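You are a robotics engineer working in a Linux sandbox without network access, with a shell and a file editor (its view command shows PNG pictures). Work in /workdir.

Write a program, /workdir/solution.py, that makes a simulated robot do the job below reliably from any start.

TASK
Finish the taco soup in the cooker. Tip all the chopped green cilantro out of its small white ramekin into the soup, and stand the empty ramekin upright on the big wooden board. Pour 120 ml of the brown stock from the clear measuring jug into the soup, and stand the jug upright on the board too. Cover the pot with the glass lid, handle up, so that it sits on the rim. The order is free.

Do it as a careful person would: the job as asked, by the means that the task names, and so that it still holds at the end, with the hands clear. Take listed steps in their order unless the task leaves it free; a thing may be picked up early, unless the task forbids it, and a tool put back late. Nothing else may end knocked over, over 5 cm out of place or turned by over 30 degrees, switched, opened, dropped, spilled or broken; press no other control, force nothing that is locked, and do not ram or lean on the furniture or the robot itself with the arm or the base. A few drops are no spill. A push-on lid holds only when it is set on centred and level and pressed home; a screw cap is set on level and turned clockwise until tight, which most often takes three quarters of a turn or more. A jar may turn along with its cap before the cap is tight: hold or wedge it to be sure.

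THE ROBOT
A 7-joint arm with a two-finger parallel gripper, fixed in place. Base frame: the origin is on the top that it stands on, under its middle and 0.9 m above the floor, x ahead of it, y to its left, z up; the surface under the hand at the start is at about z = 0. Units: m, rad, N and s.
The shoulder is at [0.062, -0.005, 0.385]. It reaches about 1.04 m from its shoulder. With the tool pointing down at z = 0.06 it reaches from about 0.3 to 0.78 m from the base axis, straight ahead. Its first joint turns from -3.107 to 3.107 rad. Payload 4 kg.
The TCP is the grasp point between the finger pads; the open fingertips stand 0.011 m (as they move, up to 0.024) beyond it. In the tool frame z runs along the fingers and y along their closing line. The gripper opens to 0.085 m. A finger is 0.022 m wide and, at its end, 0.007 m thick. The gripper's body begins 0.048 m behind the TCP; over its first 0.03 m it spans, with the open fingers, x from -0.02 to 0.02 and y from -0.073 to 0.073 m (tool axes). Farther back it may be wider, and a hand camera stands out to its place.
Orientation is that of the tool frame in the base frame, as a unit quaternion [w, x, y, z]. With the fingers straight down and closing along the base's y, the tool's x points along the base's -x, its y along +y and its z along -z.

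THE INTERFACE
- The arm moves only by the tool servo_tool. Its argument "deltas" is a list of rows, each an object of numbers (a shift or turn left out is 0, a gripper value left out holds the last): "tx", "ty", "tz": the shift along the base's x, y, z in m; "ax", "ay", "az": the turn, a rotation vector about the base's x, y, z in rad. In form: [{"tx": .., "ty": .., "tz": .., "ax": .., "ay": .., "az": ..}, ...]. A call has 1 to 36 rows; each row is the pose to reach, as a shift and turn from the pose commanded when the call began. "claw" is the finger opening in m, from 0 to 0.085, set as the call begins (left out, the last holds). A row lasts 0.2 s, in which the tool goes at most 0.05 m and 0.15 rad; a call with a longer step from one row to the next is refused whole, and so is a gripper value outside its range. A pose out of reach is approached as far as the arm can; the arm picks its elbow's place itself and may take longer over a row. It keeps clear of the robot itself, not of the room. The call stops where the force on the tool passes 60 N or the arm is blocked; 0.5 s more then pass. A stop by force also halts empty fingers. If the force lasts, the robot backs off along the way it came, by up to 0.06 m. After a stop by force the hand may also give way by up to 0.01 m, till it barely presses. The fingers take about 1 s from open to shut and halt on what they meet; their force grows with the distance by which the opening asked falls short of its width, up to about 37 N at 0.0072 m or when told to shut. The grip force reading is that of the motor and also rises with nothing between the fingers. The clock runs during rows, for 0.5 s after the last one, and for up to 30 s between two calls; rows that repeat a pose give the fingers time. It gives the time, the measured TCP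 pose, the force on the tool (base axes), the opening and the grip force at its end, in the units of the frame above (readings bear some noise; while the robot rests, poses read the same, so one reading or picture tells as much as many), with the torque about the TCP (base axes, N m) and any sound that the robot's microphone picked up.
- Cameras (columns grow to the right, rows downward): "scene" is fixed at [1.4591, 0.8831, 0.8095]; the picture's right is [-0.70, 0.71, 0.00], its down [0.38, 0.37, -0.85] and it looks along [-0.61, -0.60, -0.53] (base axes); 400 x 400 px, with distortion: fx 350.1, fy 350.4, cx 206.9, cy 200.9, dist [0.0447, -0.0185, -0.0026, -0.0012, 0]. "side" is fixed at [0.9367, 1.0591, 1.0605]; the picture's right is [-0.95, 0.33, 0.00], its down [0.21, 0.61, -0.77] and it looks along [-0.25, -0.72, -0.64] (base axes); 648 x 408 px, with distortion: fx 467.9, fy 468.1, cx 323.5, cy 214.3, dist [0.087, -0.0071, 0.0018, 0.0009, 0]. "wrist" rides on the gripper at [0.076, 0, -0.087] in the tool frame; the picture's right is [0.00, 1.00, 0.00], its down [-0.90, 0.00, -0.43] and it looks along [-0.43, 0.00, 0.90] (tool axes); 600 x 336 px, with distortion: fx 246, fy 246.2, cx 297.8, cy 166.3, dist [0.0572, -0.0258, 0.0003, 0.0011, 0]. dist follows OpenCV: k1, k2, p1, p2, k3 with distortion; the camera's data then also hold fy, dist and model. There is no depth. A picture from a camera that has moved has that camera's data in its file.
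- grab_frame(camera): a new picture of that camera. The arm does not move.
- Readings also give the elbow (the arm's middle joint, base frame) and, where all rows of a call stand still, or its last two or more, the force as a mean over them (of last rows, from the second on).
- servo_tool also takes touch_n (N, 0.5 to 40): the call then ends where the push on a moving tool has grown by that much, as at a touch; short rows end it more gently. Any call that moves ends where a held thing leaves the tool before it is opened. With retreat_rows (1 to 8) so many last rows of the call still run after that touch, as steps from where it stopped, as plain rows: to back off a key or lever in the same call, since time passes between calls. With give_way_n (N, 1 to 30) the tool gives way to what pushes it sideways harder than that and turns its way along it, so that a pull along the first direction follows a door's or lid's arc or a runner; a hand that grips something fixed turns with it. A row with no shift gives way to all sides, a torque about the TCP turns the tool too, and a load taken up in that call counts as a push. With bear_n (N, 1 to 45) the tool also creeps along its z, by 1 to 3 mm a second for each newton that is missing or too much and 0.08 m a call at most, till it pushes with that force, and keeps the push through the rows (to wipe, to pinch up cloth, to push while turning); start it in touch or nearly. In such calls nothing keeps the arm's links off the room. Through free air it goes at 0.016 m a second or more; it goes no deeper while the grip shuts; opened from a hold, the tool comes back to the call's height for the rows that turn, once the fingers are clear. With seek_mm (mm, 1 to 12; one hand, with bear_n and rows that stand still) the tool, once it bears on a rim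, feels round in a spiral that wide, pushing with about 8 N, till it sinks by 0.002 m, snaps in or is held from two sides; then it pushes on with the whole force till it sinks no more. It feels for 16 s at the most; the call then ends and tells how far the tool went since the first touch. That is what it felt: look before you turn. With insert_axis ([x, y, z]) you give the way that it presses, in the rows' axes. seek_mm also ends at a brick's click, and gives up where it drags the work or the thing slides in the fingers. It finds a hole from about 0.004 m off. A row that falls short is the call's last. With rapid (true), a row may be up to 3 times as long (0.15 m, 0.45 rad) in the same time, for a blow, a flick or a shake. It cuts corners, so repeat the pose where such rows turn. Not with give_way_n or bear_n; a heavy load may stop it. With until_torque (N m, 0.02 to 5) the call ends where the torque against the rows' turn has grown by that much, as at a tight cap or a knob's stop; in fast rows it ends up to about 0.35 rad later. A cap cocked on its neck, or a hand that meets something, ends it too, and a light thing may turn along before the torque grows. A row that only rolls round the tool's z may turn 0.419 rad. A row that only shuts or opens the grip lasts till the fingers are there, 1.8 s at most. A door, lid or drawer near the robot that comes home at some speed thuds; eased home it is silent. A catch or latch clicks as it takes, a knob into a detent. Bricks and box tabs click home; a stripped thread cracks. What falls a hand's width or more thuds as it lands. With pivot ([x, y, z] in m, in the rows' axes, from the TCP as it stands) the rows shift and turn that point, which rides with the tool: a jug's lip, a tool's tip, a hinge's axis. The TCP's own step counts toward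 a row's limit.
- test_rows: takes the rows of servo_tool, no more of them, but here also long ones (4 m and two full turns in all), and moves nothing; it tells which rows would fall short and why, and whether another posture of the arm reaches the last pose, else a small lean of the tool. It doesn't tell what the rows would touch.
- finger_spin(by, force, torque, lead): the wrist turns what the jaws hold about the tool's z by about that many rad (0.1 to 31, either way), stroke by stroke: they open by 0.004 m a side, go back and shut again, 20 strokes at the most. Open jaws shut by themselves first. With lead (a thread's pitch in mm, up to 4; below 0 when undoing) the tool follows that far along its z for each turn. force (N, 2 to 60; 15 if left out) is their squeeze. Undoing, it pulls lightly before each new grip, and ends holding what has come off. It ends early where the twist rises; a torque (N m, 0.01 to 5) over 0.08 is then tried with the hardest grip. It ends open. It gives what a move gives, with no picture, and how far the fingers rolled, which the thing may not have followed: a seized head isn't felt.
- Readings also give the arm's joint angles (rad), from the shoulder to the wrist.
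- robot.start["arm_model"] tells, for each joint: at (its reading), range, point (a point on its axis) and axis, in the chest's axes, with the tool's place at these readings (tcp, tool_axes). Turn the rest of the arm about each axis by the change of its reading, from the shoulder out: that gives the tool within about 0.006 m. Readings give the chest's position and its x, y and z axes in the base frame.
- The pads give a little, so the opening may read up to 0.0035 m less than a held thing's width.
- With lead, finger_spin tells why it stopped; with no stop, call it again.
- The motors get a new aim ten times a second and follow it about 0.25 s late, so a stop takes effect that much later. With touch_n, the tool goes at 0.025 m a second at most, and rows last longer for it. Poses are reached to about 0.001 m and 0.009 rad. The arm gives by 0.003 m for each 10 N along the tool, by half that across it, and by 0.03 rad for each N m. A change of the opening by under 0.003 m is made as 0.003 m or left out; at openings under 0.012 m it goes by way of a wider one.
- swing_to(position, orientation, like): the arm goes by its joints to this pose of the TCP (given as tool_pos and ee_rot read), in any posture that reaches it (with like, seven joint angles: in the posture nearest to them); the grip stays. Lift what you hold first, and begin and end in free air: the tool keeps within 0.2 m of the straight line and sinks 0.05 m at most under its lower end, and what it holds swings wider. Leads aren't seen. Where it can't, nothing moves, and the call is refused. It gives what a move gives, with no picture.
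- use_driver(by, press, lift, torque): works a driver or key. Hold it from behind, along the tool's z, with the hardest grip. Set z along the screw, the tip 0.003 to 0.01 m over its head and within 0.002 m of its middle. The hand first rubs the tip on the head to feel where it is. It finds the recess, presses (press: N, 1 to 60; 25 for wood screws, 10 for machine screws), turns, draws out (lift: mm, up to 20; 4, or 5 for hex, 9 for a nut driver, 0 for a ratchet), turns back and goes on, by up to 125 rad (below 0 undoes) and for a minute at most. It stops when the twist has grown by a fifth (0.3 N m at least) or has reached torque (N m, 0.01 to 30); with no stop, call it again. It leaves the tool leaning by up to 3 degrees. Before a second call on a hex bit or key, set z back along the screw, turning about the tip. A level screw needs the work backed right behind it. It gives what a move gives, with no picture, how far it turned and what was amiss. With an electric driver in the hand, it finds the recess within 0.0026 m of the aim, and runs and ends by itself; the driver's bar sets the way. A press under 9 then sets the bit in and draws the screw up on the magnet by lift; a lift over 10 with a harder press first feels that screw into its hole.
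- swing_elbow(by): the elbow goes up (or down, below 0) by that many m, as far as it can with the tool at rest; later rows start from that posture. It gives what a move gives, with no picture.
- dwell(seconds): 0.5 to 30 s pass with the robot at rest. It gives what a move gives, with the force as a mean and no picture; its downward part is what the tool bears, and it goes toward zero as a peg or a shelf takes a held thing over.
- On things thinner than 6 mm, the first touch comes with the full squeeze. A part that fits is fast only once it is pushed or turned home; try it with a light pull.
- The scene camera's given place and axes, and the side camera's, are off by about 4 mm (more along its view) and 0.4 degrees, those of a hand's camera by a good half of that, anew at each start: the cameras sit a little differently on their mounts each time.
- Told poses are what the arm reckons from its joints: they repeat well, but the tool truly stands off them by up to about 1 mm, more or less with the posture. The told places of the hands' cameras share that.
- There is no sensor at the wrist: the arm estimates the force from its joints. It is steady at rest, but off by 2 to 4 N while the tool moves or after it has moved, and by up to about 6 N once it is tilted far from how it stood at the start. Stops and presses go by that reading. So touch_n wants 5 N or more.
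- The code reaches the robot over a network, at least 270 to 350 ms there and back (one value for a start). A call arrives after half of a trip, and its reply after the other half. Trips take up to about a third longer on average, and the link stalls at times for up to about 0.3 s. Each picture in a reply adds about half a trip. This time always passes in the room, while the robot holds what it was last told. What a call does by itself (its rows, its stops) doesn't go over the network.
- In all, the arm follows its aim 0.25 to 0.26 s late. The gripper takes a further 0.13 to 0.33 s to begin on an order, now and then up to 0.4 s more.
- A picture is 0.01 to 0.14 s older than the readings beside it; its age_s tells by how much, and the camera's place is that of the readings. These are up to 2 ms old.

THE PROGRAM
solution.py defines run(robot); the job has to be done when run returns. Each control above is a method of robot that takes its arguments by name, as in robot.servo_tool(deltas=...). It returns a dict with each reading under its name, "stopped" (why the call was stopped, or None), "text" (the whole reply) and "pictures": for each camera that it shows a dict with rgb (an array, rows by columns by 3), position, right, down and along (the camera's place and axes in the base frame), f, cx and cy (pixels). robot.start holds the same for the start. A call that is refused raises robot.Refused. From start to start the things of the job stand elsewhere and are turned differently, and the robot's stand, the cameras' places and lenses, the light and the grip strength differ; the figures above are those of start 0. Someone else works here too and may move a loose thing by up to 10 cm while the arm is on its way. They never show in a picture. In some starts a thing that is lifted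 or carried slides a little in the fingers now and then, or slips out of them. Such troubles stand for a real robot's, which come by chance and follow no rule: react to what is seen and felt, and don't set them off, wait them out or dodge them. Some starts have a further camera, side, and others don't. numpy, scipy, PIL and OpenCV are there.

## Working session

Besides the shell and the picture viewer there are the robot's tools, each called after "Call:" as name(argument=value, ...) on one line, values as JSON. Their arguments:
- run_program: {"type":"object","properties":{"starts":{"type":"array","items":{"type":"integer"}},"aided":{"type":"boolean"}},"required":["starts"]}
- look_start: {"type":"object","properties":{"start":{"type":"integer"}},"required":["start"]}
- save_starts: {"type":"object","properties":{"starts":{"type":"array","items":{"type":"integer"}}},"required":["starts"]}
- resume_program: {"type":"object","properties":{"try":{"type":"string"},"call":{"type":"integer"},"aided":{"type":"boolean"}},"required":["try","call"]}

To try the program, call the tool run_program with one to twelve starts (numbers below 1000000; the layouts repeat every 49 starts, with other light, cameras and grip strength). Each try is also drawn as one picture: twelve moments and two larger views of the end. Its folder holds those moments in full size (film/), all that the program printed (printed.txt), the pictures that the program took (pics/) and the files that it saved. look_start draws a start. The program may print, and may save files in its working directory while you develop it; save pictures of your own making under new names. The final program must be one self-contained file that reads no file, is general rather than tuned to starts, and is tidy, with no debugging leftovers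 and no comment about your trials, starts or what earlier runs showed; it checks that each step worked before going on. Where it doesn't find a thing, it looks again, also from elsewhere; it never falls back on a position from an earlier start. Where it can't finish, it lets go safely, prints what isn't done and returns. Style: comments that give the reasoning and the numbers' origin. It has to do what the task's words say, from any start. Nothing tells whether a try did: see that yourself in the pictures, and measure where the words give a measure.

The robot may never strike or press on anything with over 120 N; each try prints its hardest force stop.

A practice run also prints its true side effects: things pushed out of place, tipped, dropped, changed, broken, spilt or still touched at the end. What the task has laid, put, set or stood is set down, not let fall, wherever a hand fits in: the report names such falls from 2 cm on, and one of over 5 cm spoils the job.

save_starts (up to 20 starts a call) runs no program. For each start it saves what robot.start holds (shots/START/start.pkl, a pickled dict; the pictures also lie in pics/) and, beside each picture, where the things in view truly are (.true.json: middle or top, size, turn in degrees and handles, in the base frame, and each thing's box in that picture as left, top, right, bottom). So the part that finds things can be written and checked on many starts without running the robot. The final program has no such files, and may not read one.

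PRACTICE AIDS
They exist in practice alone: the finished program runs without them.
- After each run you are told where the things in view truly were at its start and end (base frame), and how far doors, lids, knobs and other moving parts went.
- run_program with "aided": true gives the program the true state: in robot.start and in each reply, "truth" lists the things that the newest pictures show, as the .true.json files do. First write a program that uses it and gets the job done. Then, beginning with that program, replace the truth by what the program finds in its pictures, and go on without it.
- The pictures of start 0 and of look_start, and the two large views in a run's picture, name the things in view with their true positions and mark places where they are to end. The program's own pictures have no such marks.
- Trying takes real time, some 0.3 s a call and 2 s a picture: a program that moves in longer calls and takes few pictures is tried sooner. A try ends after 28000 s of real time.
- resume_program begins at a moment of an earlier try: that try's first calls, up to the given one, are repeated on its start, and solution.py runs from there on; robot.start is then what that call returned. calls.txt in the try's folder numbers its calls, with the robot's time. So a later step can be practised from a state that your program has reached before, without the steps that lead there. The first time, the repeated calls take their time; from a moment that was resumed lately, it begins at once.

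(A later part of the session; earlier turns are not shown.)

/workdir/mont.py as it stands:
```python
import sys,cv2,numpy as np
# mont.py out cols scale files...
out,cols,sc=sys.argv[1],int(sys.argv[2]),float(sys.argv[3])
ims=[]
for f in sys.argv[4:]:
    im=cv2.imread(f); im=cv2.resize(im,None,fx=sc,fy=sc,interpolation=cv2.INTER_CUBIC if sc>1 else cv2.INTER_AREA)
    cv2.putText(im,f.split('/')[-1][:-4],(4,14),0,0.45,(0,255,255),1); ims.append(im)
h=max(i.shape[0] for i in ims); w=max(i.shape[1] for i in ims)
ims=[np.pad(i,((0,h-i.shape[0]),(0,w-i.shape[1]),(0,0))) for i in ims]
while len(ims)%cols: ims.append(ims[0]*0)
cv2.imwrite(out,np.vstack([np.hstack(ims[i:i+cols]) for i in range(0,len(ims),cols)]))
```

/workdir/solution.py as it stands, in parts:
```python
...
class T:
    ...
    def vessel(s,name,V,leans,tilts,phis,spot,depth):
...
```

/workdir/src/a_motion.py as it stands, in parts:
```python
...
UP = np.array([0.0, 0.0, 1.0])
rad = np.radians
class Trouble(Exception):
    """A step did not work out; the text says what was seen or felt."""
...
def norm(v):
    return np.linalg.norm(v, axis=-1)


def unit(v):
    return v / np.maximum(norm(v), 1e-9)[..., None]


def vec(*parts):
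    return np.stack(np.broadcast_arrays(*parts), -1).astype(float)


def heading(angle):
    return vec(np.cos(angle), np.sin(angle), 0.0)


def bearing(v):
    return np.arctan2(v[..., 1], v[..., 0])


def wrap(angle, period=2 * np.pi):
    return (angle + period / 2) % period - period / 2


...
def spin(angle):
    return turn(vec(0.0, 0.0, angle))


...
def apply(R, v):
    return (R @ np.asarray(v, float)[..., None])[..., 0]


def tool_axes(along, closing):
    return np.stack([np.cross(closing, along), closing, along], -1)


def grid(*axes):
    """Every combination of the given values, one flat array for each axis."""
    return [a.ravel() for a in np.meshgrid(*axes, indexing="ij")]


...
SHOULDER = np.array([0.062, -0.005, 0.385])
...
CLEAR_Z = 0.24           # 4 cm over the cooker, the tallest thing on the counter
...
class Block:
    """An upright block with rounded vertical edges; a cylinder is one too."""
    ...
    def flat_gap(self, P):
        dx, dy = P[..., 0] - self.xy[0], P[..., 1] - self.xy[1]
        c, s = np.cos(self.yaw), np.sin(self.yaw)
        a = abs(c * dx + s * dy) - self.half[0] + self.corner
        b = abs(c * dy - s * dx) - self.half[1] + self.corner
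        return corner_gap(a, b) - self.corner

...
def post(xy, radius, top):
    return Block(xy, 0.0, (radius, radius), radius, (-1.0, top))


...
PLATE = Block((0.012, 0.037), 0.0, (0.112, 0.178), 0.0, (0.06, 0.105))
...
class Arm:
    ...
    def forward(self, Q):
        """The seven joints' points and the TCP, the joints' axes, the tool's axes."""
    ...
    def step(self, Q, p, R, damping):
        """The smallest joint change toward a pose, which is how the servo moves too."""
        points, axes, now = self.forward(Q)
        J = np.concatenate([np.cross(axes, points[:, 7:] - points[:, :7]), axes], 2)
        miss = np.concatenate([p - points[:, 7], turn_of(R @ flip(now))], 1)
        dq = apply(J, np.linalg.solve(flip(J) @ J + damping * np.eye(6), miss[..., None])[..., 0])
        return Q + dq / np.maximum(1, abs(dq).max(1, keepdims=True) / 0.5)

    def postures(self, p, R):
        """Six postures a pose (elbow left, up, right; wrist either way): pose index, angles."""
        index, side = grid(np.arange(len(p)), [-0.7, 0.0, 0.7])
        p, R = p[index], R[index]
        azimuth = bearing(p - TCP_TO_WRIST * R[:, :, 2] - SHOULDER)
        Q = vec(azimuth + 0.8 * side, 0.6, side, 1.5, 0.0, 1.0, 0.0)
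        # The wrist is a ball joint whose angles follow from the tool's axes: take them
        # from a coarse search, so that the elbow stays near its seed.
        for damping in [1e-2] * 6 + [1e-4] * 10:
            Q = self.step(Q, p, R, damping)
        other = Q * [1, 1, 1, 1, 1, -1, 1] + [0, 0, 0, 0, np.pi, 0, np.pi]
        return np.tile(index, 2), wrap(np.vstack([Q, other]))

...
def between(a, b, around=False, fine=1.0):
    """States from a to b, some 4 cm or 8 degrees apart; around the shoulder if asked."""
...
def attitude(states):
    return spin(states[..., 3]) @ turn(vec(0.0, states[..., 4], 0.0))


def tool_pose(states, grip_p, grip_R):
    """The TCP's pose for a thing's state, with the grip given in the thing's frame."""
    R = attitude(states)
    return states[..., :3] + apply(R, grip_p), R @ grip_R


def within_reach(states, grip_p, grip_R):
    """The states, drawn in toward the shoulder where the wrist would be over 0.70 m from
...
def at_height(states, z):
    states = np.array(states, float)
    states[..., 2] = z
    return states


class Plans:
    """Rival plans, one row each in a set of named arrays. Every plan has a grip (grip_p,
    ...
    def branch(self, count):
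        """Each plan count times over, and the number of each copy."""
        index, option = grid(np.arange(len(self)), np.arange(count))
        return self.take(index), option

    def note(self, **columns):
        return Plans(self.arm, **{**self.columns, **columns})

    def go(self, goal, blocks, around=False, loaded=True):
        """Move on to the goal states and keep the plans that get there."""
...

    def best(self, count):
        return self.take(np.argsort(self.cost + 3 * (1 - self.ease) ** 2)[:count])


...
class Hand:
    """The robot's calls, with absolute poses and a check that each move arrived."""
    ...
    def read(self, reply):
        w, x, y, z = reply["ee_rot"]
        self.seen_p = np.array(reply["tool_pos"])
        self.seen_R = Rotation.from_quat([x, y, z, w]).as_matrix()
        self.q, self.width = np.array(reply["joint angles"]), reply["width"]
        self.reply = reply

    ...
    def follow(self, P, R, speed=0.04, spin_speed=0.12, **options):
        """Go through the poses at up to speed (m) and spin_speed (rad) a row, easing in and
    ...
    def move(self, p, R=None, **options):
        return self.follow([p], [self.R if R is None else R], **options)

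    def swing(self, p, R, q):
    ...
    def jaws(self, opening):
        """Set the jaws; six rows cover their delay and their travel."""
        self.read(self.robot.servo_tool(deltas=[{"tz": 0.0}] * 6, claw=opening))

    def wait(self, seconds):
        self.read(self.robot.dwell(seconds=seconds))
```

View /workdir/v/a.png

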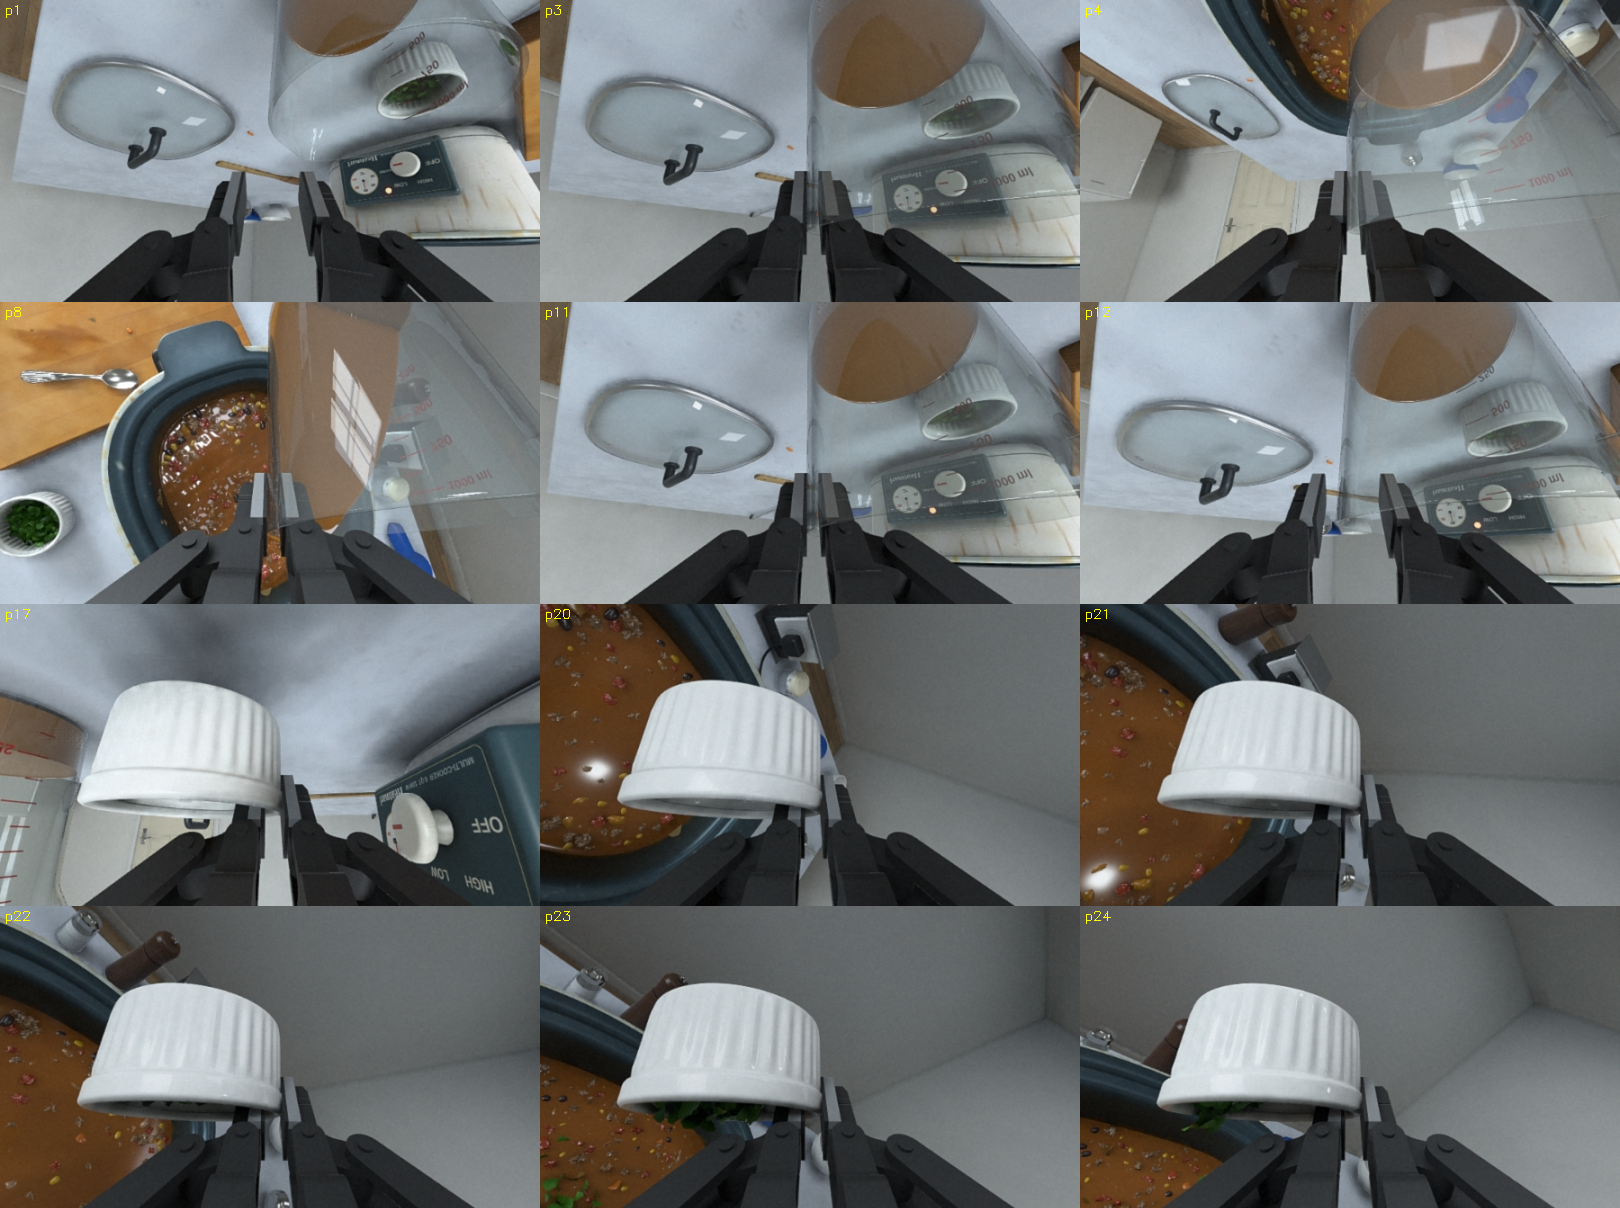

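```bash
cd /workdir; python3 mont.py v/a.png 3 0.85 v/p{25,26,29}.png runs/009_start9/film/11*; python3 - <<'E'
import cv2
a=cv2.imread('/workdir/runs/009_start9/film.png'); print(a.shape)
b=cv2.imread('/workdir/v/p25.png'); cv2.imwrite('/workdir/v/a.png',cv2.resize(b[60:260,130:400],None,fx=3,fy=3,interpolation=cv2.INTER_CUBIC))
E
```

```text
(1000, 1280, 3)
```

View /workdir/v/a.png

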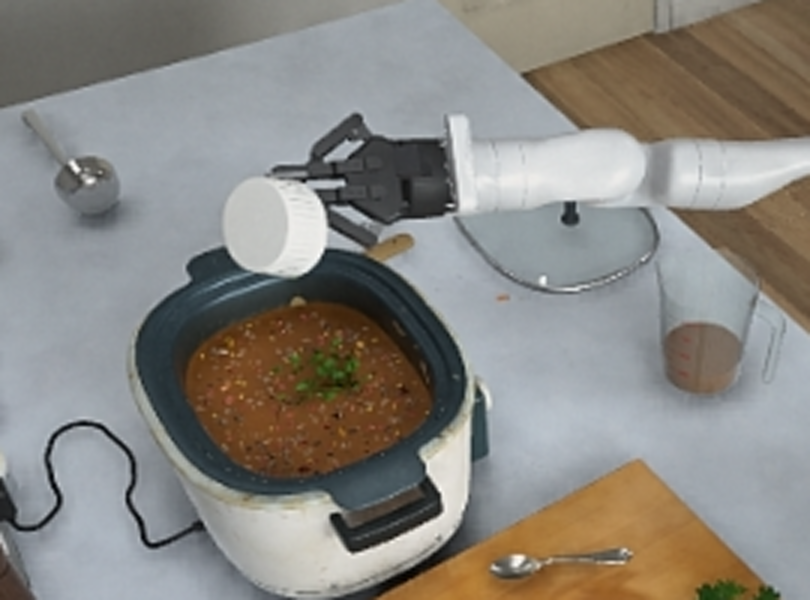

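```bash
cd /workdir; df -h . | tail -1
python3 - <<'E'
s=open('src/a_motion.py').read()
s=s.replace('''        # The wrist is a ball joint whose angles follow from the tool's axes: take them
        # from a coarse search, so that the elbow stays near its seed.
''','')
s=s.replace('''    def wait(self, seconds):''','''    def look(self, camera="wrist"):
        return self.robot.grab_frame(camera=camera)["pictures"][camera]

    def wait(self, seconds):''')
open('src/a_motion.py','w').write(s)
E
cat > src/c_job.py <<'E'


# -------------------------------------------------------------------- grips

CAMERA_P = np.array([0.076, 0.0, -0.087])
CAMERA_R = np.array([[0, -0.9031, -0.4295], [1, 0, 0], [0, -0.4295, 0.9031]])
TIP = 0.024              # how far the shut fingers stand out beyond the TCP
FINGER = 0.011           # half a finger's width
SWING_Z = 0.45           # swings sink by 5 cm and turn the hand: start and end them high
STANDOFF = 0.06          # the last look is taken this far short of the grip


class Vessel:
    """A round, open thing that is too wide for the jaws and is pinched by its wall."""

    def __init__(self, height, wall, lip, foot, bite, widths):
        self.height, self.wall, self.lip, self.foot = height, wall, lip, foot
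        self.bite, self.widths = bite, widths
        ring = heading(np.arange(10) * np.pi / 5)
        self.balls = np.vstack([np.c_[ring * (r - 0.006) + [-lip, 0, z], np.full(10, 0.008)]
                                for r, z in ((wall, -0.008), (foot, 0.008 - height))])

    def grips(self, around, lean):
        """Pinches at an angle around the rim from the lip, the tool leaning along the wall
        with its camera on top. The part of the pads below the rim is centred on the wall's
        tangent point, and kept short so that the curved wall clears the knuckles."""
        out = heading(around)
        ahead = np.cross(UP, out) * np.where(lean < 0, -1, 1)[:, None]
        c, s = np.cos(lean)[:, None], abs(np.sin(lean))[:, None]
        along = ahead * s - UP * c
        p = (out * self.wall - [self.lip, 0, 0] - ahead * s * (TIP - self.bite) / 2
             - UP * (self.bite * c - FINGER * s))
        return p, tool_axes(along, np.cross(ahead, UP))

    def standing(self, foot, yaw):
        lip = foot + self.lip * heading(yaw) + self.height * UP
        return vec(*np.moveaxis(lip, -1, 0), yaw, 0.0)

    def tipped(self, over, tilt, extra=0.0):
        """The state at a tilt, with the foot's low edge kept at the clear height."""
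        drop = self.height * np.cos(tilt) + (self.lip - self.foot) * np.sin(tilt)
        state = at_height(over, CLEAR_Z + extra + max(drop, 0.04))
        state[..., 4] = tilt
        return state


JUG = Vessel(height=0.145, wall=0.058, lip=0.071, foot=0.047, bite=0.0175, widths=(0.0025, 0.013))
RAMEKIN = Vessel(height=0.046, wall=0.0415, lip=0.042, foot=0.04, bite=0.005, widths=(0.004, 0.016))
JUG_HANDLE_BALLS = np.array([[-0.166, 0, z, 0.012] for z in (-0.02, -0.06, -0.105)])
LID_BAR_Z = 0.073
LID_WIDTHS = (0.009, 0.022)
SEAT_Z = 0.193
BOARD_Z = 0.032
HERB_TILT = rad(140)


def oval(a, b, power, count=96):
    t = (np.arange(count) + 0.5) * 2 * np.pi / count
    r = (abs(np.cos(t)) ** power + abs(np.sin(t)) ** power) ** (-1 / power)
    return vec(a * r * np.cos(t), b * r * np.sin(t), 0.0)


LID_BALLS = np.c_[oval(0.152, 0.12, 3.0, 20) + 0.008 * UP, np.full(20, 0.008)]


def lid_grips(toward, lean):
    """Grips across the middle of the bar, the tool leaning any way with its camera on top.
    Leaning across the bar, the grip is shallower so that the lower finger clears the glass."""
    along = heading(toward) * np.sin(lean)[:, None] - UP * np.cos(lean)[:, None]
    closing = unit(np.cross(along, [1.0, 0, 0]))
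    R = tool_axes(along, closing)
    R = R * np.where((R[:, :, 0] * heading(toward)).sum(1) < 0, -1, 1)[:, None, None] ** [1, 1, 0]
    return LID_BAR_Z * UP - along * 0.012 * abs(closing[:, 2:]), R


def camera_grips(elevation, distance):
    """Tool poses, in a frame at the point looked at, that aim the camera at it along +x."""
    c, s = np.cos(elevation), np.sin(elevation)
    along = vec(c, 0.0, -s)
    R = np.stack([vec(0 * c, -1.0, 0.0), vec(-s, 0.0, -c), along], -1) @ CAMERA_R.T
    return -along * np.asarray(distance)[..., None] - apply(R, CAMERA_P), R


# ---------------------------------------------------------------------- the job

class Cook:
    def __init__(self, robot):
        self.hand = Hand(robot)
        self.things = {}

    # .................................................................. planning

    def blocks(self, *but):
        """What stands about, as blocks, except for the named things."""
        found = []
        for name, thing in self.things.items():
            if name in but:
                continue
            p, yaw = thing.foot, thing.yaw
            if name == "pot":      # body, side handles, control panel with its dial
                found += [Block(p, yaw, (0.195, 0.165), 0.11, (-1, 0.2)),
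                          Block(p, yaw, (0.228, 0.06), 0.02, (0.12, 0.2)),
                          Block(p, yaw, (0.09, 0.195), 0.02, (-1, 0.14))]
            elif name == "jug":
                found += [post(p, 0.068, p[2] + 0.145),
                          post(p - 0.085 * heading(yaw), 0.02, p[2] + 0.145)]
            elif name == "ramekin":
                found.append(post(p, 0.045, p[2] + 0.046))
            elif name == "lid":
                found += [Block(p, yaw, (0.16, 0.129), 0.09, (-1, p[2] + 0.03)),
                          Block(p, yaw, (0.058, 0.012), 0.01, (-1, p[2] + 0.081))]
        return found

    def start_plans(self, goal, grip, blocks, cost, balls=np.zeros((0, 4)), **columns):
        """Plans that begin with a swing to high above their goal, in each posture there."""
        grip_p, grip_R = grip
        tcp_z = tool_pose(goal, *grip)[0][:, 2]
        high = within_reach(at_height(goal, goal[:, 2] + np.maximum(SWING_Z - tcp_z, 0)), *grip)
        load = np.concatenate([(balls[:, :3] - grip_p[:, None]) @ grip_R,
                               np.tile(balls[:, 3:], (len(goal), 1, 1))], 2)
        index, Q = self.hand.arm.postures(*tool_pose(high, *grip))
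        plans = Plans(self.hand.arm, grip_p=grip_p, grip_R=grip_R, load=load, state=high,
                      high=high, cost=cost, ease=np.ones(len(goal)), **columns).take(index)
        plans = plans.note(Q=Q, first=Q, cost=plans.cost + 0.03 * norm(Q - self.hand.q))
        return plans.go(plans.high, blocks, loaded=False)

    def plan_pick(self, name, low, grip, cost, balls, back, carry_z, **columns):
        """Come in from the standoff, grip, lift. back is the way from the grip to the standoff."""
        blocks = self.blocks(name)
        near = low + np.c_[back, np.zeros((len(low), 2))]
        top = within_reach(at_height(near, carry_z), *grip)
        plans = self.start_plans(top, grip, self.blocks(), cost, balls, low=low, near=near, top=top, **columns)
        plans = plans.go(plans.top, blocks, loaded=False).go_to("near", blocks, loaded=False)
        return plans.go_to("low", blocks, loaded=False)

    def plan_lift(self, plans, name, carry_z):
        """Straight up off the counter, then to the carrying height. A lid that reaches in
        under the robot's plate is first drawn out from there, 15 mm over the counter."""
        blocks = self.blocks(name)
        off = plans.state + [0, 0, 0.015, 0, 0]
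        out = off + [0, 0, STANDOFF, 0, 0]
        if name == "lid":
            rim = LID_BALLS[:, :3] @ attitude(off[0]).T + off[0, :3]
            away = unit(off[0, :2] - np.clip(off[0, :2], *(PLATE.xy + [-PLATE.half, PLATE.half])))
            shift = next((d for d in np.arange(0, 0.2, 0.01)
                          if PLATE.flat_gap(rim[:, :2] + d * away).min() > 0.04), 0.2)
            out = off + np.r_[shift * away, 0, 0, 0]
        up = within_reach(at_height(out, carry_z), plans.grip_p, plans.grip_R)
        plans = plans.note(off=off, out=out, up=up).go(off, blocks, loaded=False)
        return plans.go_to("out", blocks, loaded=False).go_to("up", blocks, loaded=False)

    def plan_tip(self, plans, name, vessel, tilt, extra):
        """Carry the lip over the soup, heading any way, and tip."""
        blocks, pot = self.blocks(name), self.things["pot"].foot
        plans, option = plans.branch(15)
        yaw = plans.state[:, 3] + rad(30) * (option - 7)
        over = vec(pot[0], pot[1], CLEAR_Z + vessel.height + extra, yaw, 0.0)
        plans = plans.note(over=over, cost=plans.cost + 0.05 * abs(yaw - plans.state[:, 3]))
        plans = upright = plans.go(over, blocks, around=True)
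        plans = plans.note(upright=plans.Q)
        for share in (0.25, 0.5, 0.75, 1.0):
            plans = plans.go(vessel.tipped(plans.over, share * tilt, extra), blocks)
        return plans.note(Q=plans.upright, state=plans.over)

    def plan_stand(self, plans, name, vessel):
        """Carry it to a free place on the board, turned any way, and lower it."""
        blocks = self.blocks(name)
        spots, crowding = self.free_spots(name)
        plans, option = plans.branch(len(spots) * 9)
        spot, twist = option // 9, rad(45) * (option % 9 - 4)
        down = vessel.standing(spots[spot], plans.state[:, 3] + twist)
        above = within_reach(at_height(down, CLEAR_Z + vessel.height), plans.grip_p, plans.grip_R)
        plans = plans.note(down=down, above=above, cost=plans.cost + crowding[spot] + 0.05 * abs(twist))
        plans = plans.go(above, blocks, around=True)
        plans = plans.go(plans.down + [0, 0, STANDOFF, 0, 0], blocks)
        return plans.go_to("down", blocks)

    def plan_cover(self, plans):
        """Carry the lid over the pot, either end first, and lower it to the seat."""
        pot = self.things["pot"]
        plans, option = plans.branch(3)
        twist = wrap(pot.yaw - plans.state[:, 3], np.pi) + np.pi * (option - 1)
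        down = vec(pot.foot[0], pot.foot[1], SEAT_Z, plans.state[:, 3] + twist, 0.0)
        plans = plans.note(down=down, above=at_height(down, CLEAR_Z + 0.01), cost=plans.cost + 0.05 * abs(twist))
        plans = plans.go_to("above", self.blocks("lid"), around=True)
        return plans.go_to("down", self.blocks("lid"), loaded=False)

    # .................................................................... moving

    def rise(self):
        """Take the empty hand up to where it may swing."""
        hand = self.hand
        here = np.r_[hand.p, 0, 0]
        if hand.p[2] < SWING_Z - 0.01:
            hand.move(within_reach(at_height(here, SWING_Z), np.zeros(3), hand.R)[:3])

    def enter(self, plans):
        """Swing to the start of the best plan that the robot accepts, and take that plan on."""
        self.rise()
        plans = plans.best(8)
        for i in range(len(plans)):
            plan = plans.take([i])
            self.grip, self.state = (plan.grip_p[0], plan.grip_R[0]), plan.high[0]
            if self.hand.swing(*tool_pose(self.state, *self.grip), plan.first[0]):
                return plan
        raise Trouble("the arm finds no way to the starting posture")

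    def carry(self, *goals, around=False, **options):
        """Move the gripped thing (or its stand-in, with the hand empty) through the goals."""
        ends = [self.state, *goals]
        path = np.vstack([between(a, b, around, fine=2) for a, b in zip(ends, ends[1:])])
        self.state = goals[-1]
        return self.hand.follow(*tool_pose(path, *self.grip), **options)

    def resume(self, plan):
        """The plan, taken up from the posture that the arm really has."""
        return plan.note(Q=self.hand.q[None], state=self.state[None], ease=np.ones(1), cost=np.zeros(1))

    def look_at(self, target, elevations, distance, yaws=None):
        """Aim the camera at a point from the first elevation that the arm can manage."""
        if yaws is None:
            yaws = bearing(target - SHOULDER) + rad(np.arange(-180, 180, 30))
        yaw, rank = grid(yaws, np.arange(len(elevations)))
        goal = vec(*target, yaw, 0.0)
        grip = camera_grips(rad(np.array(elevations))[rank], distance)
        plans = self.start_plans(goal, grip, self.blocks(), 0.3 * rank, goal=goal)
        plan = self.enter(plans.go_to("goal", self.blocks(), loaded=False))
        self.carry(plan.goal[0])
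        return self.snap()

    # ..................................................................... steps

    def take(self, name, plans, opening, widths):
        """Go in along the best plan, look once more at the standoff, grip and lift a little."""
        plan = self.enter(plans)
        self.carry(plan.top[0], plan.near[0], claw=opening)
        low = plan.low[0] + self.last_look(name)
        self.carry(low + plan.near[0] - plan.low[0])
        if not self.carry(low, speed=0.01, touch_n=12):
            raise Trouble(f"the fingers met the {name} on the way in")
        self.hand.jaws(0.0)
        self.widths = widths
        self.check_hold(name, "shut")
        return plan

    def lift(self, name, plan, carry_z):
        plan = self.plan_lift(self.resume(plan), name, carry_z)
        self.carry(plan.off[0], speed=0.006)
        self.check_hold(name, "off")
        self.carry(plan.out[0], speed=0.02)
        self.check_hold(name, "out")
        self.carry(plan.up[0], speed=0.03)
        self.check_hold(name, "up")
        return plan

    def lower_and_release(self, name, down, opening, back):
        """Lower till the thing bears, open, and draw the hand back."""
        self.carry(down + [0, 0, 0.02, 0, 0], speed=0.025)
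        self.check_hold(name, "low")
        self.carry(down - [0, 0, 0.004, 0, 0], speed=0.004, touch_n=8)
        self.hand.jaws(opening)
        self.hand.move(self.hand.p + back, speed=0.02)

    def stand_on_board(self, name, vessel, plan):
        plan = self.plan_stand(self.resume(plan), name, vessel).best(1)
        down = plan.down[0]
        self.carry(plan.above[0], around=True, speed=0.03)
        self.check_hold(name, "above")
        self.carry(down + [0, 0, STANDOFF, 0, 0], speed=0.03)
        self.lower_and_release(name, down, 0.03, STANDOFF * UP)
        foot = down[:3] - vessel.lip * heading(down[3]) - vessel.height * UP
        self.things[name] = self.things[name]._replace(foot=foot, yaw=down[3])

    def pick_vessel(self, name, vessel, yaws, arounds, leans, tilt, extra, balls):
        thing = self.things[name]
        yaw, around, lean = grid(yaws, rad(arounds), rad(leans))
        low, carry_z = vessel.standing(thing.foot, yaw), CLEAR_Z + vessel.height
        back = np.tile(STANDOFF * UP, (len(low), 1))
        plans = self.plan_pick(name, low, vessel.grips(around, lean), 0.3 * lean ** 2, balls, back, carry_z,
                               around=around, lean=lean)
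        plans = self.plan_lift(plans, name, carry_z).best(400)
        plans = self.plan_tip(plans, name, vessel, tilt, extra).best(24)
        plans = self.plan_stand(plans, name, vessel)
        self.tell(name, plans)
        plan = self.take(name, plans, 0.03, vessel.widths)
        return self.lift(name, plan, carry_z)

    def pour_stock(self):
        self.study("jug")
        jug = self.things["jug"]
        arounds = np.outer([-1, 1], np.arange(60, 151, 15)).ravel()
        leans = [-52, -42, -30, -15, -1, 1, 15, 30, 42, 52]
        plan = self.pick_vessel("jug", JUG, [jug.yaw], arounds, leans, rad(78), 0.0, np.vstack([JUG.balls, JUG_HANDLE_BALLS]))
        plan = self.plan_tip(self.resume(plan), "jug", JUG, rad(78), 0.0).best(1)
        over = plan.over[0]
        self.carry(over, around=True, speed=0.03)
        self.check_hold("jug", "over")
        tilt = rad(66)
        self.carry(*[JUG.tipped(over, t) for t in np.linspace(0, tilt - rad(12), 5)[1:]], spin_speed=0.07)
        self.carry(JUG.tipped(over, tilt), spin_speed=0.015)
        self.hand.wait(3)
        self.check_hold("jug", "tipped")
        self.carry(*[JUG.tipped(over, t) for t in np.linspace(tilt, 0, 6)[1:]], spin_speed=0.07)
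        self.check_hold("jug", "upright")
        self.stand_on_board("jug", JUG, plan)
        self.study("jug")

    def tip_cilantro(self):
        self.study("ramekin")
        plan = self.pick_vessel("ramekin", RAMEKIN, rad(np.arange(0, 360, 30)), [-150, -120, -90, 90, 120, 150], [-52, -40, -25, 25, 40, 52],
                                HERB_TILT, 0.02, RAMEKIN.balls)
        plan = self.plan_tip(self.resume(plan), "ramekin", RAMEKIN, HERB_TILT, 0.02).best(1)
        over = plan.over[0]
        self.carry(over, around=True)
        self.check_hold("ramekin", "over")
        self.carry(*[RAMEKIN.tipped(over, t, 0.02) for t in np.linspace(0, HERB_TILT, 7)[1:]], spin_speed=0.07)
        self.hand.wait(3)
        self.check_hold("ramekin", "tipped")
        self.carry(*[RAMEKIN.tipped(over, t, 0.02) for t in np.linspace(HERB_TILT, 0, 7)[1:]])
        self.check_hold("ramekin", "upright")
        self.stand_on_board("ramekin", RAMEKIN, plan)
        self.study("ramekin")

    def cover_pot(self):
        self.study("lid")
        lid = self.things["lid"]
        toward, lean = grid(rad(np.arange(7.5, 360, 15)), rad([1, 15, 28, 38, 46, 54]))
        grip = lid_grips(toward, lean)
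        low = np.tile(np.r_[lid.foot, lid.yaw, 0], (len(lean), 1))
        back = -STANDOFF * apply(spin(lid.yaw), grip[1][:, :, 2])
        cost = 0.3 * lean ** 2 + 1.5 * grip[1][:, 2, 1] ** 2
        plans = self.plan_pick("lid", low, grip, cost, LID_BALLS, back, CLEAR_Z + 0.01, around=toward, lean=lean)
        plans = self.plan_cover(self.plan_lift(plans, "lid", CLEAR_Z + 0.01))
        self.tell("lid", plans)
        plan = self.lift("lid", self.take("lid", plans, 0.034, LID_WIDTHS), CLEAR_Z + 0.01)
        plan = self.plan_cover(self.resume(plan)).best(1)
        self.carry(plan.above[0], around=True, speed=0.03)
        self.check_hold("lid", "above")
        self.lower_and_release("lid", plan.down[0], 0.034, -STANDOFF * self.hand.R[:, 2])
        self.things["lid"] = lid._replace(foot=plan.down[0, :3], yaw=plan.down[0, 3])
        self.study("lid")
E
python3 - <<'E'
s=open('/workdir/src/a_motion.py').read()
s=s.replace('''    def best(self, count):''','''    def go_to(self, column, blocks, **options):
        return self.go(self.columns[column], blocks, **options)

    def best(self, count):''')
open('/workdir/src/a_motion.py','w').write(s)
E
cat > src/truth_stub.py <<'E'

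import pickle,time,collections
np.set_printoptions(precision=3,suppress=True,linewidth=170)
Thing=collections.namedtuple('Thing','foot yaw')
NAMES={'pot':'cooker pot','jug':'measuring jug','ramekin':'cilantro ramekin','lid':'glass lid','board':'wooden board'}
def from_truth(name,t):
    a=rad(t['yaw']); c=np.array([*t['centre'][:2],t['foot_top_z'][0]])
    if name=='jug': return Thing(c-0.0155*heading(a),a+np.pi)
    if name=='pot': c[2]=0
    return Thing(c,a)
class TCook(Cook):
    def __init__(s,robot):
        super().__init__(robot); s.robot=robot; s.T={t['name']:t for t in robot.start['truth']}; s.meta=[]; s.tag='survey'
        for n,k in NAMES.items(): s.things[n]=from_truth(n,s.T[k])
    def snap(s,tag=None):
        if not hasattr(s.robot,'fake'):
            g=s.robot.grab_frame(camera='wrist')
            for t in g['truth']: s.T[t['name']]=t
            s.meta.append(dict(tag=tag or s.tag,truth={n:s.T[k] for n,k in NAMES.items()},p=s.hand.seen_p,R=s.hand.seen_R,width=s.hand.width,time=s.hand.reply['time'],cam=g['pictures']['wrist']['position']))
            pickle.dump(s.meta,open('meta.pkl','wb'))
    def survey(s):
        for a in rad([-70,-25,20,65]):
            s.look_at(SHOULDER*[1,1,0]+0.55*heading(a),[80],0.73,[a])
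    def study(s,name):
        s.tag=name; t=s.things[name]
        if name=='jug':
            s.look_at(t.foot+0.06*UP,[88,76,65],0.31); s.things[name]=from_truth(name,s.T[NAMES[name]]); t=s.things[name]
            s.look_at(t.foot+0.06*UP,[45,55],0.27)
        elif name=='ramekin': s.look_at(t.foot+0.04*UP,[85,72,60],0.3)
        elif name=='lid': s.look_at(t.foot+0.03*UP,[85,72,60],0.35)
        elif name=='pot': s.look_at(t.foot+0.19*UP,[85,72,60],0.38)
        elif name=='board': s.look_at(t.foot,[85,72,60],0.55)
        s.things[name]=from_truth(name,s.T[NAMES[name]])
    def last_look(s,name):
        s.snap('last '+name); old=s.things[name]; new=s.things[name]=from_truth(name,s.T[NAMES[name]]); d=new.foot-old.foot
        if norm(d)>0.004 or abs(wrap(new.yaw-old.yaw))>0.06: raise Trouble('moved %s %s'%(name,d))
        return np.r_[d,0,0]
    def check_hold(s,name,tag):
        if hasattr(s.robot,'fake'): return
        if tag in('shut','off','over','tipped','upright','above','low'): s.snap(tag+' '+name)
        for t in s.hand.reply['truth']: s.T[t['name']]=t
        t=s.T[NAMES[name]]; R=s.hand.seen_R@s.grip[1].T
        rel=(np.array(t['centre'])-s.hand.seen_p)@R*1000
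        if tag=='shut': s.rel0=rel
        print('  %-8s t%5.1f w %.4f f %.0f'%(tag,s.hand.reply['time'],s.hand.width,s.hand.reply['finger_force']),np.round(rel-s.rel0),'tilt',t['tilt'],'z',t['foot_top_z'][0],s.hand.reply.get('sound',''))
        if not s.widths[0]<s.hand.width<s.widths[1]: raise Trouble('lost '+name+s.hand.reply['text'])
    def tell(s,name,plans):
        p=plans.best(1); print(name,len(plans),'ease %.2f cost %.2f'%(p.ease[0],p.cost[0]),'around %.0f lean %.0f'%(np.degrees(p.around[0]),np.degrees(p.lean[0])),p.down[0,:2])
    def free_spots(s,name):
        b=s.things['board']; x,y=grid(np.arange(-0.24,0.25,0.04),np.arange(-0.18,0.19,0.04)); L=vec(x,y,0)
        r=0.05
        gap=np.min([0.29-abs(x),0.2225-abs(y),Block((0.01,-0.12),0,(0.11,0.085),0.05,0).flat_gap(L),Block((0.213,-0.058),1.15,(0.076,0.016),0.01,0).flat_gap(L),np.hypot(x+0.23,y-0.15)-0.03],0)-r
        P=b.foot*[1,1,0]+L@spin(b.yaw).T+BOARD_Z*UP
        for k in s.blocks(name)+[PLATE]: gap=np.minimum(gap,k.flat_gap(P)-r-0.03)
        cost=15*np.maximum(0.04-gap,0)+2*abs(norm(P-SHOULDER*[1,1,0])-0.55); ok=np.flatnonzero(gap>0.01); ok=ok[np.argsort(cost[ok])][:24:2]
        return P[ok],cost[ok]-cost[ok].min()
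def run(robot):
    c=TCook(robot); c.survey(); c.study('pot'); c.study('board')
    for f in (c.pour_stock,c.tip_cilantro,c.cover_pot):
        for k in range(3):
            try: f(); break
            except Trouble as e:
                print('TROUBLE',e); c.hand.jaws(0.04); c.hand.move(c.hand.p+0.06*UP)
    c.rise(); open('done','w').write('x')
E
cat > fake.py <<'E'
# offline kinematic stand-in for the robot
import pickle,json,glob,sys,time,numpy as np,runpy
from scipy.spatial.transform import Rotation as Rot
class Fake:
    fake=True
    class Refused(Exception): pass
    def __init__(s,n,M):
        s.M=M; s.start=pickle.load(open(f'shots/{n}/start.pkl','rb')); s.start['truth']=json.load(open(f'shots/{n}/pics/000_scene.true.json'))['things']
        s.arm=M['Arm'](s.start); s.q=np.array(s.start['joint angles'])[None]; s.w=0.085; s.t=0; s.worst=9
    def pose(s):
        P,_,R=s.arm.forward(s.q); return P[0,7],R[0]
    def rep(s):
        p,R=s.pose(); x,y,z,w=Rot.from_matrix(R).as_quat()
        return {'tool_pos':p,'ee_rot':[w,x,y,z],'joint angles':s.q[0],'width':s.w,'stopped':None,'time':s.t,'text':''}
    def servo_tool(s,deltas,claw=None,**k):
        assert 1<=len(deltas)<=36,len(deltas)
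        p,R=s.pose(); lp,lR=p,R
        for d in deltas:
            v=np.array([d.get(a,0) for a in('tx','ty','tz','ax','ay','az')]); pp,RR=p+v[:3],Rot.from_rotvec(v[3:]).as_matrix()@R
            assert np.linalg.norm(pp-lp)<0.05 and Rot.from_matrix(RR@lR.T).magnitude()<0.15
            lp,lR=pp,RR
            for i in range(3): s.q=np.clip(s.arm.step(s.q,pp[None],RR[None],1e-4),s.arm.low,s.arm.high)
            s.worst=min(s.worst,np.minimum(s.q-s.arm.low,s.arm.high-s.q).min())
        s.t+=0.2*len(deltas)+0.8
        if claw is not None: s.w=max(claw,0.01)
        return s.rep()
    def swing_to(s,position,orientation,like):
        s.q=np.array(like)[None]; s.t+=5; return s.rep()
    def dwell(s,seconds): s.t+=seconds; return s.rep()
if __name__=='__main__':
    M=runpy.run_path('solution.py')
    class C(M['TCook']):
        def study(s,name):
            keep=s.things[name]; s.T[M['NAMES'][name]]={'centre':keep.foot+(0.0155*M['heading'](keep.yaw-np.pi) if name=='jug' else 0),'yaw':np.degrees(keep.yaw-(np.pi if name=='jug' else 0)),'foot_top_z':[keep.foot[2],0]}
            super().study(name)
    for n in map(int,sys.argv[1:]):
        r=Fake(n,M); c=C(r); t0=time.time(); print('==',n)
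        for f in (c.survey,lambda:c.study('pot'),lambda:c.study('board'),c.pour_stock,c.tip_cilantro,c.cover_pot):
            try: f()
            except M['Trouble'] as e:
                import traceback; print('FAIL',e,[(x.name,x.lineno) for x in traceback.extract_tb(e.__traceback__)][1:])
        print('   cpu %.1f robot %.0f worst %.2f'%(time.time()-t0,r.t,r.worst))
E
cat src/a_motion.py src/c_job.py src/truth_stub.py > solution.py; python3 fake.py 0 1 3 8 24 26 31 43
```

```text
/dev/vda        252G  1.7G   80G   3% /
== 0Traceback (most recent call last):
  File "/workdir/fake.py", line 39, in <module>
    try: f()
         ~^^
  File "solution.py", line 747, in survey
    s.look_at(SHOULDER*[1,1,0]+0.55*heading(a),[80],0.73,[a])
    ~~~~~~~~~^^^^^^^^^^^^^^^^^^^^^^^^^^^^^^^^^^^^^^^^^^^^^^^^
  File "solution.py", line 609, in look_at
    plans = self.start_plans(goal, grip, self.blocks(), 0.3 * rank, goal=goal)
TypeError: Cook.start_plans() got multiple values for argument 'goal'
```

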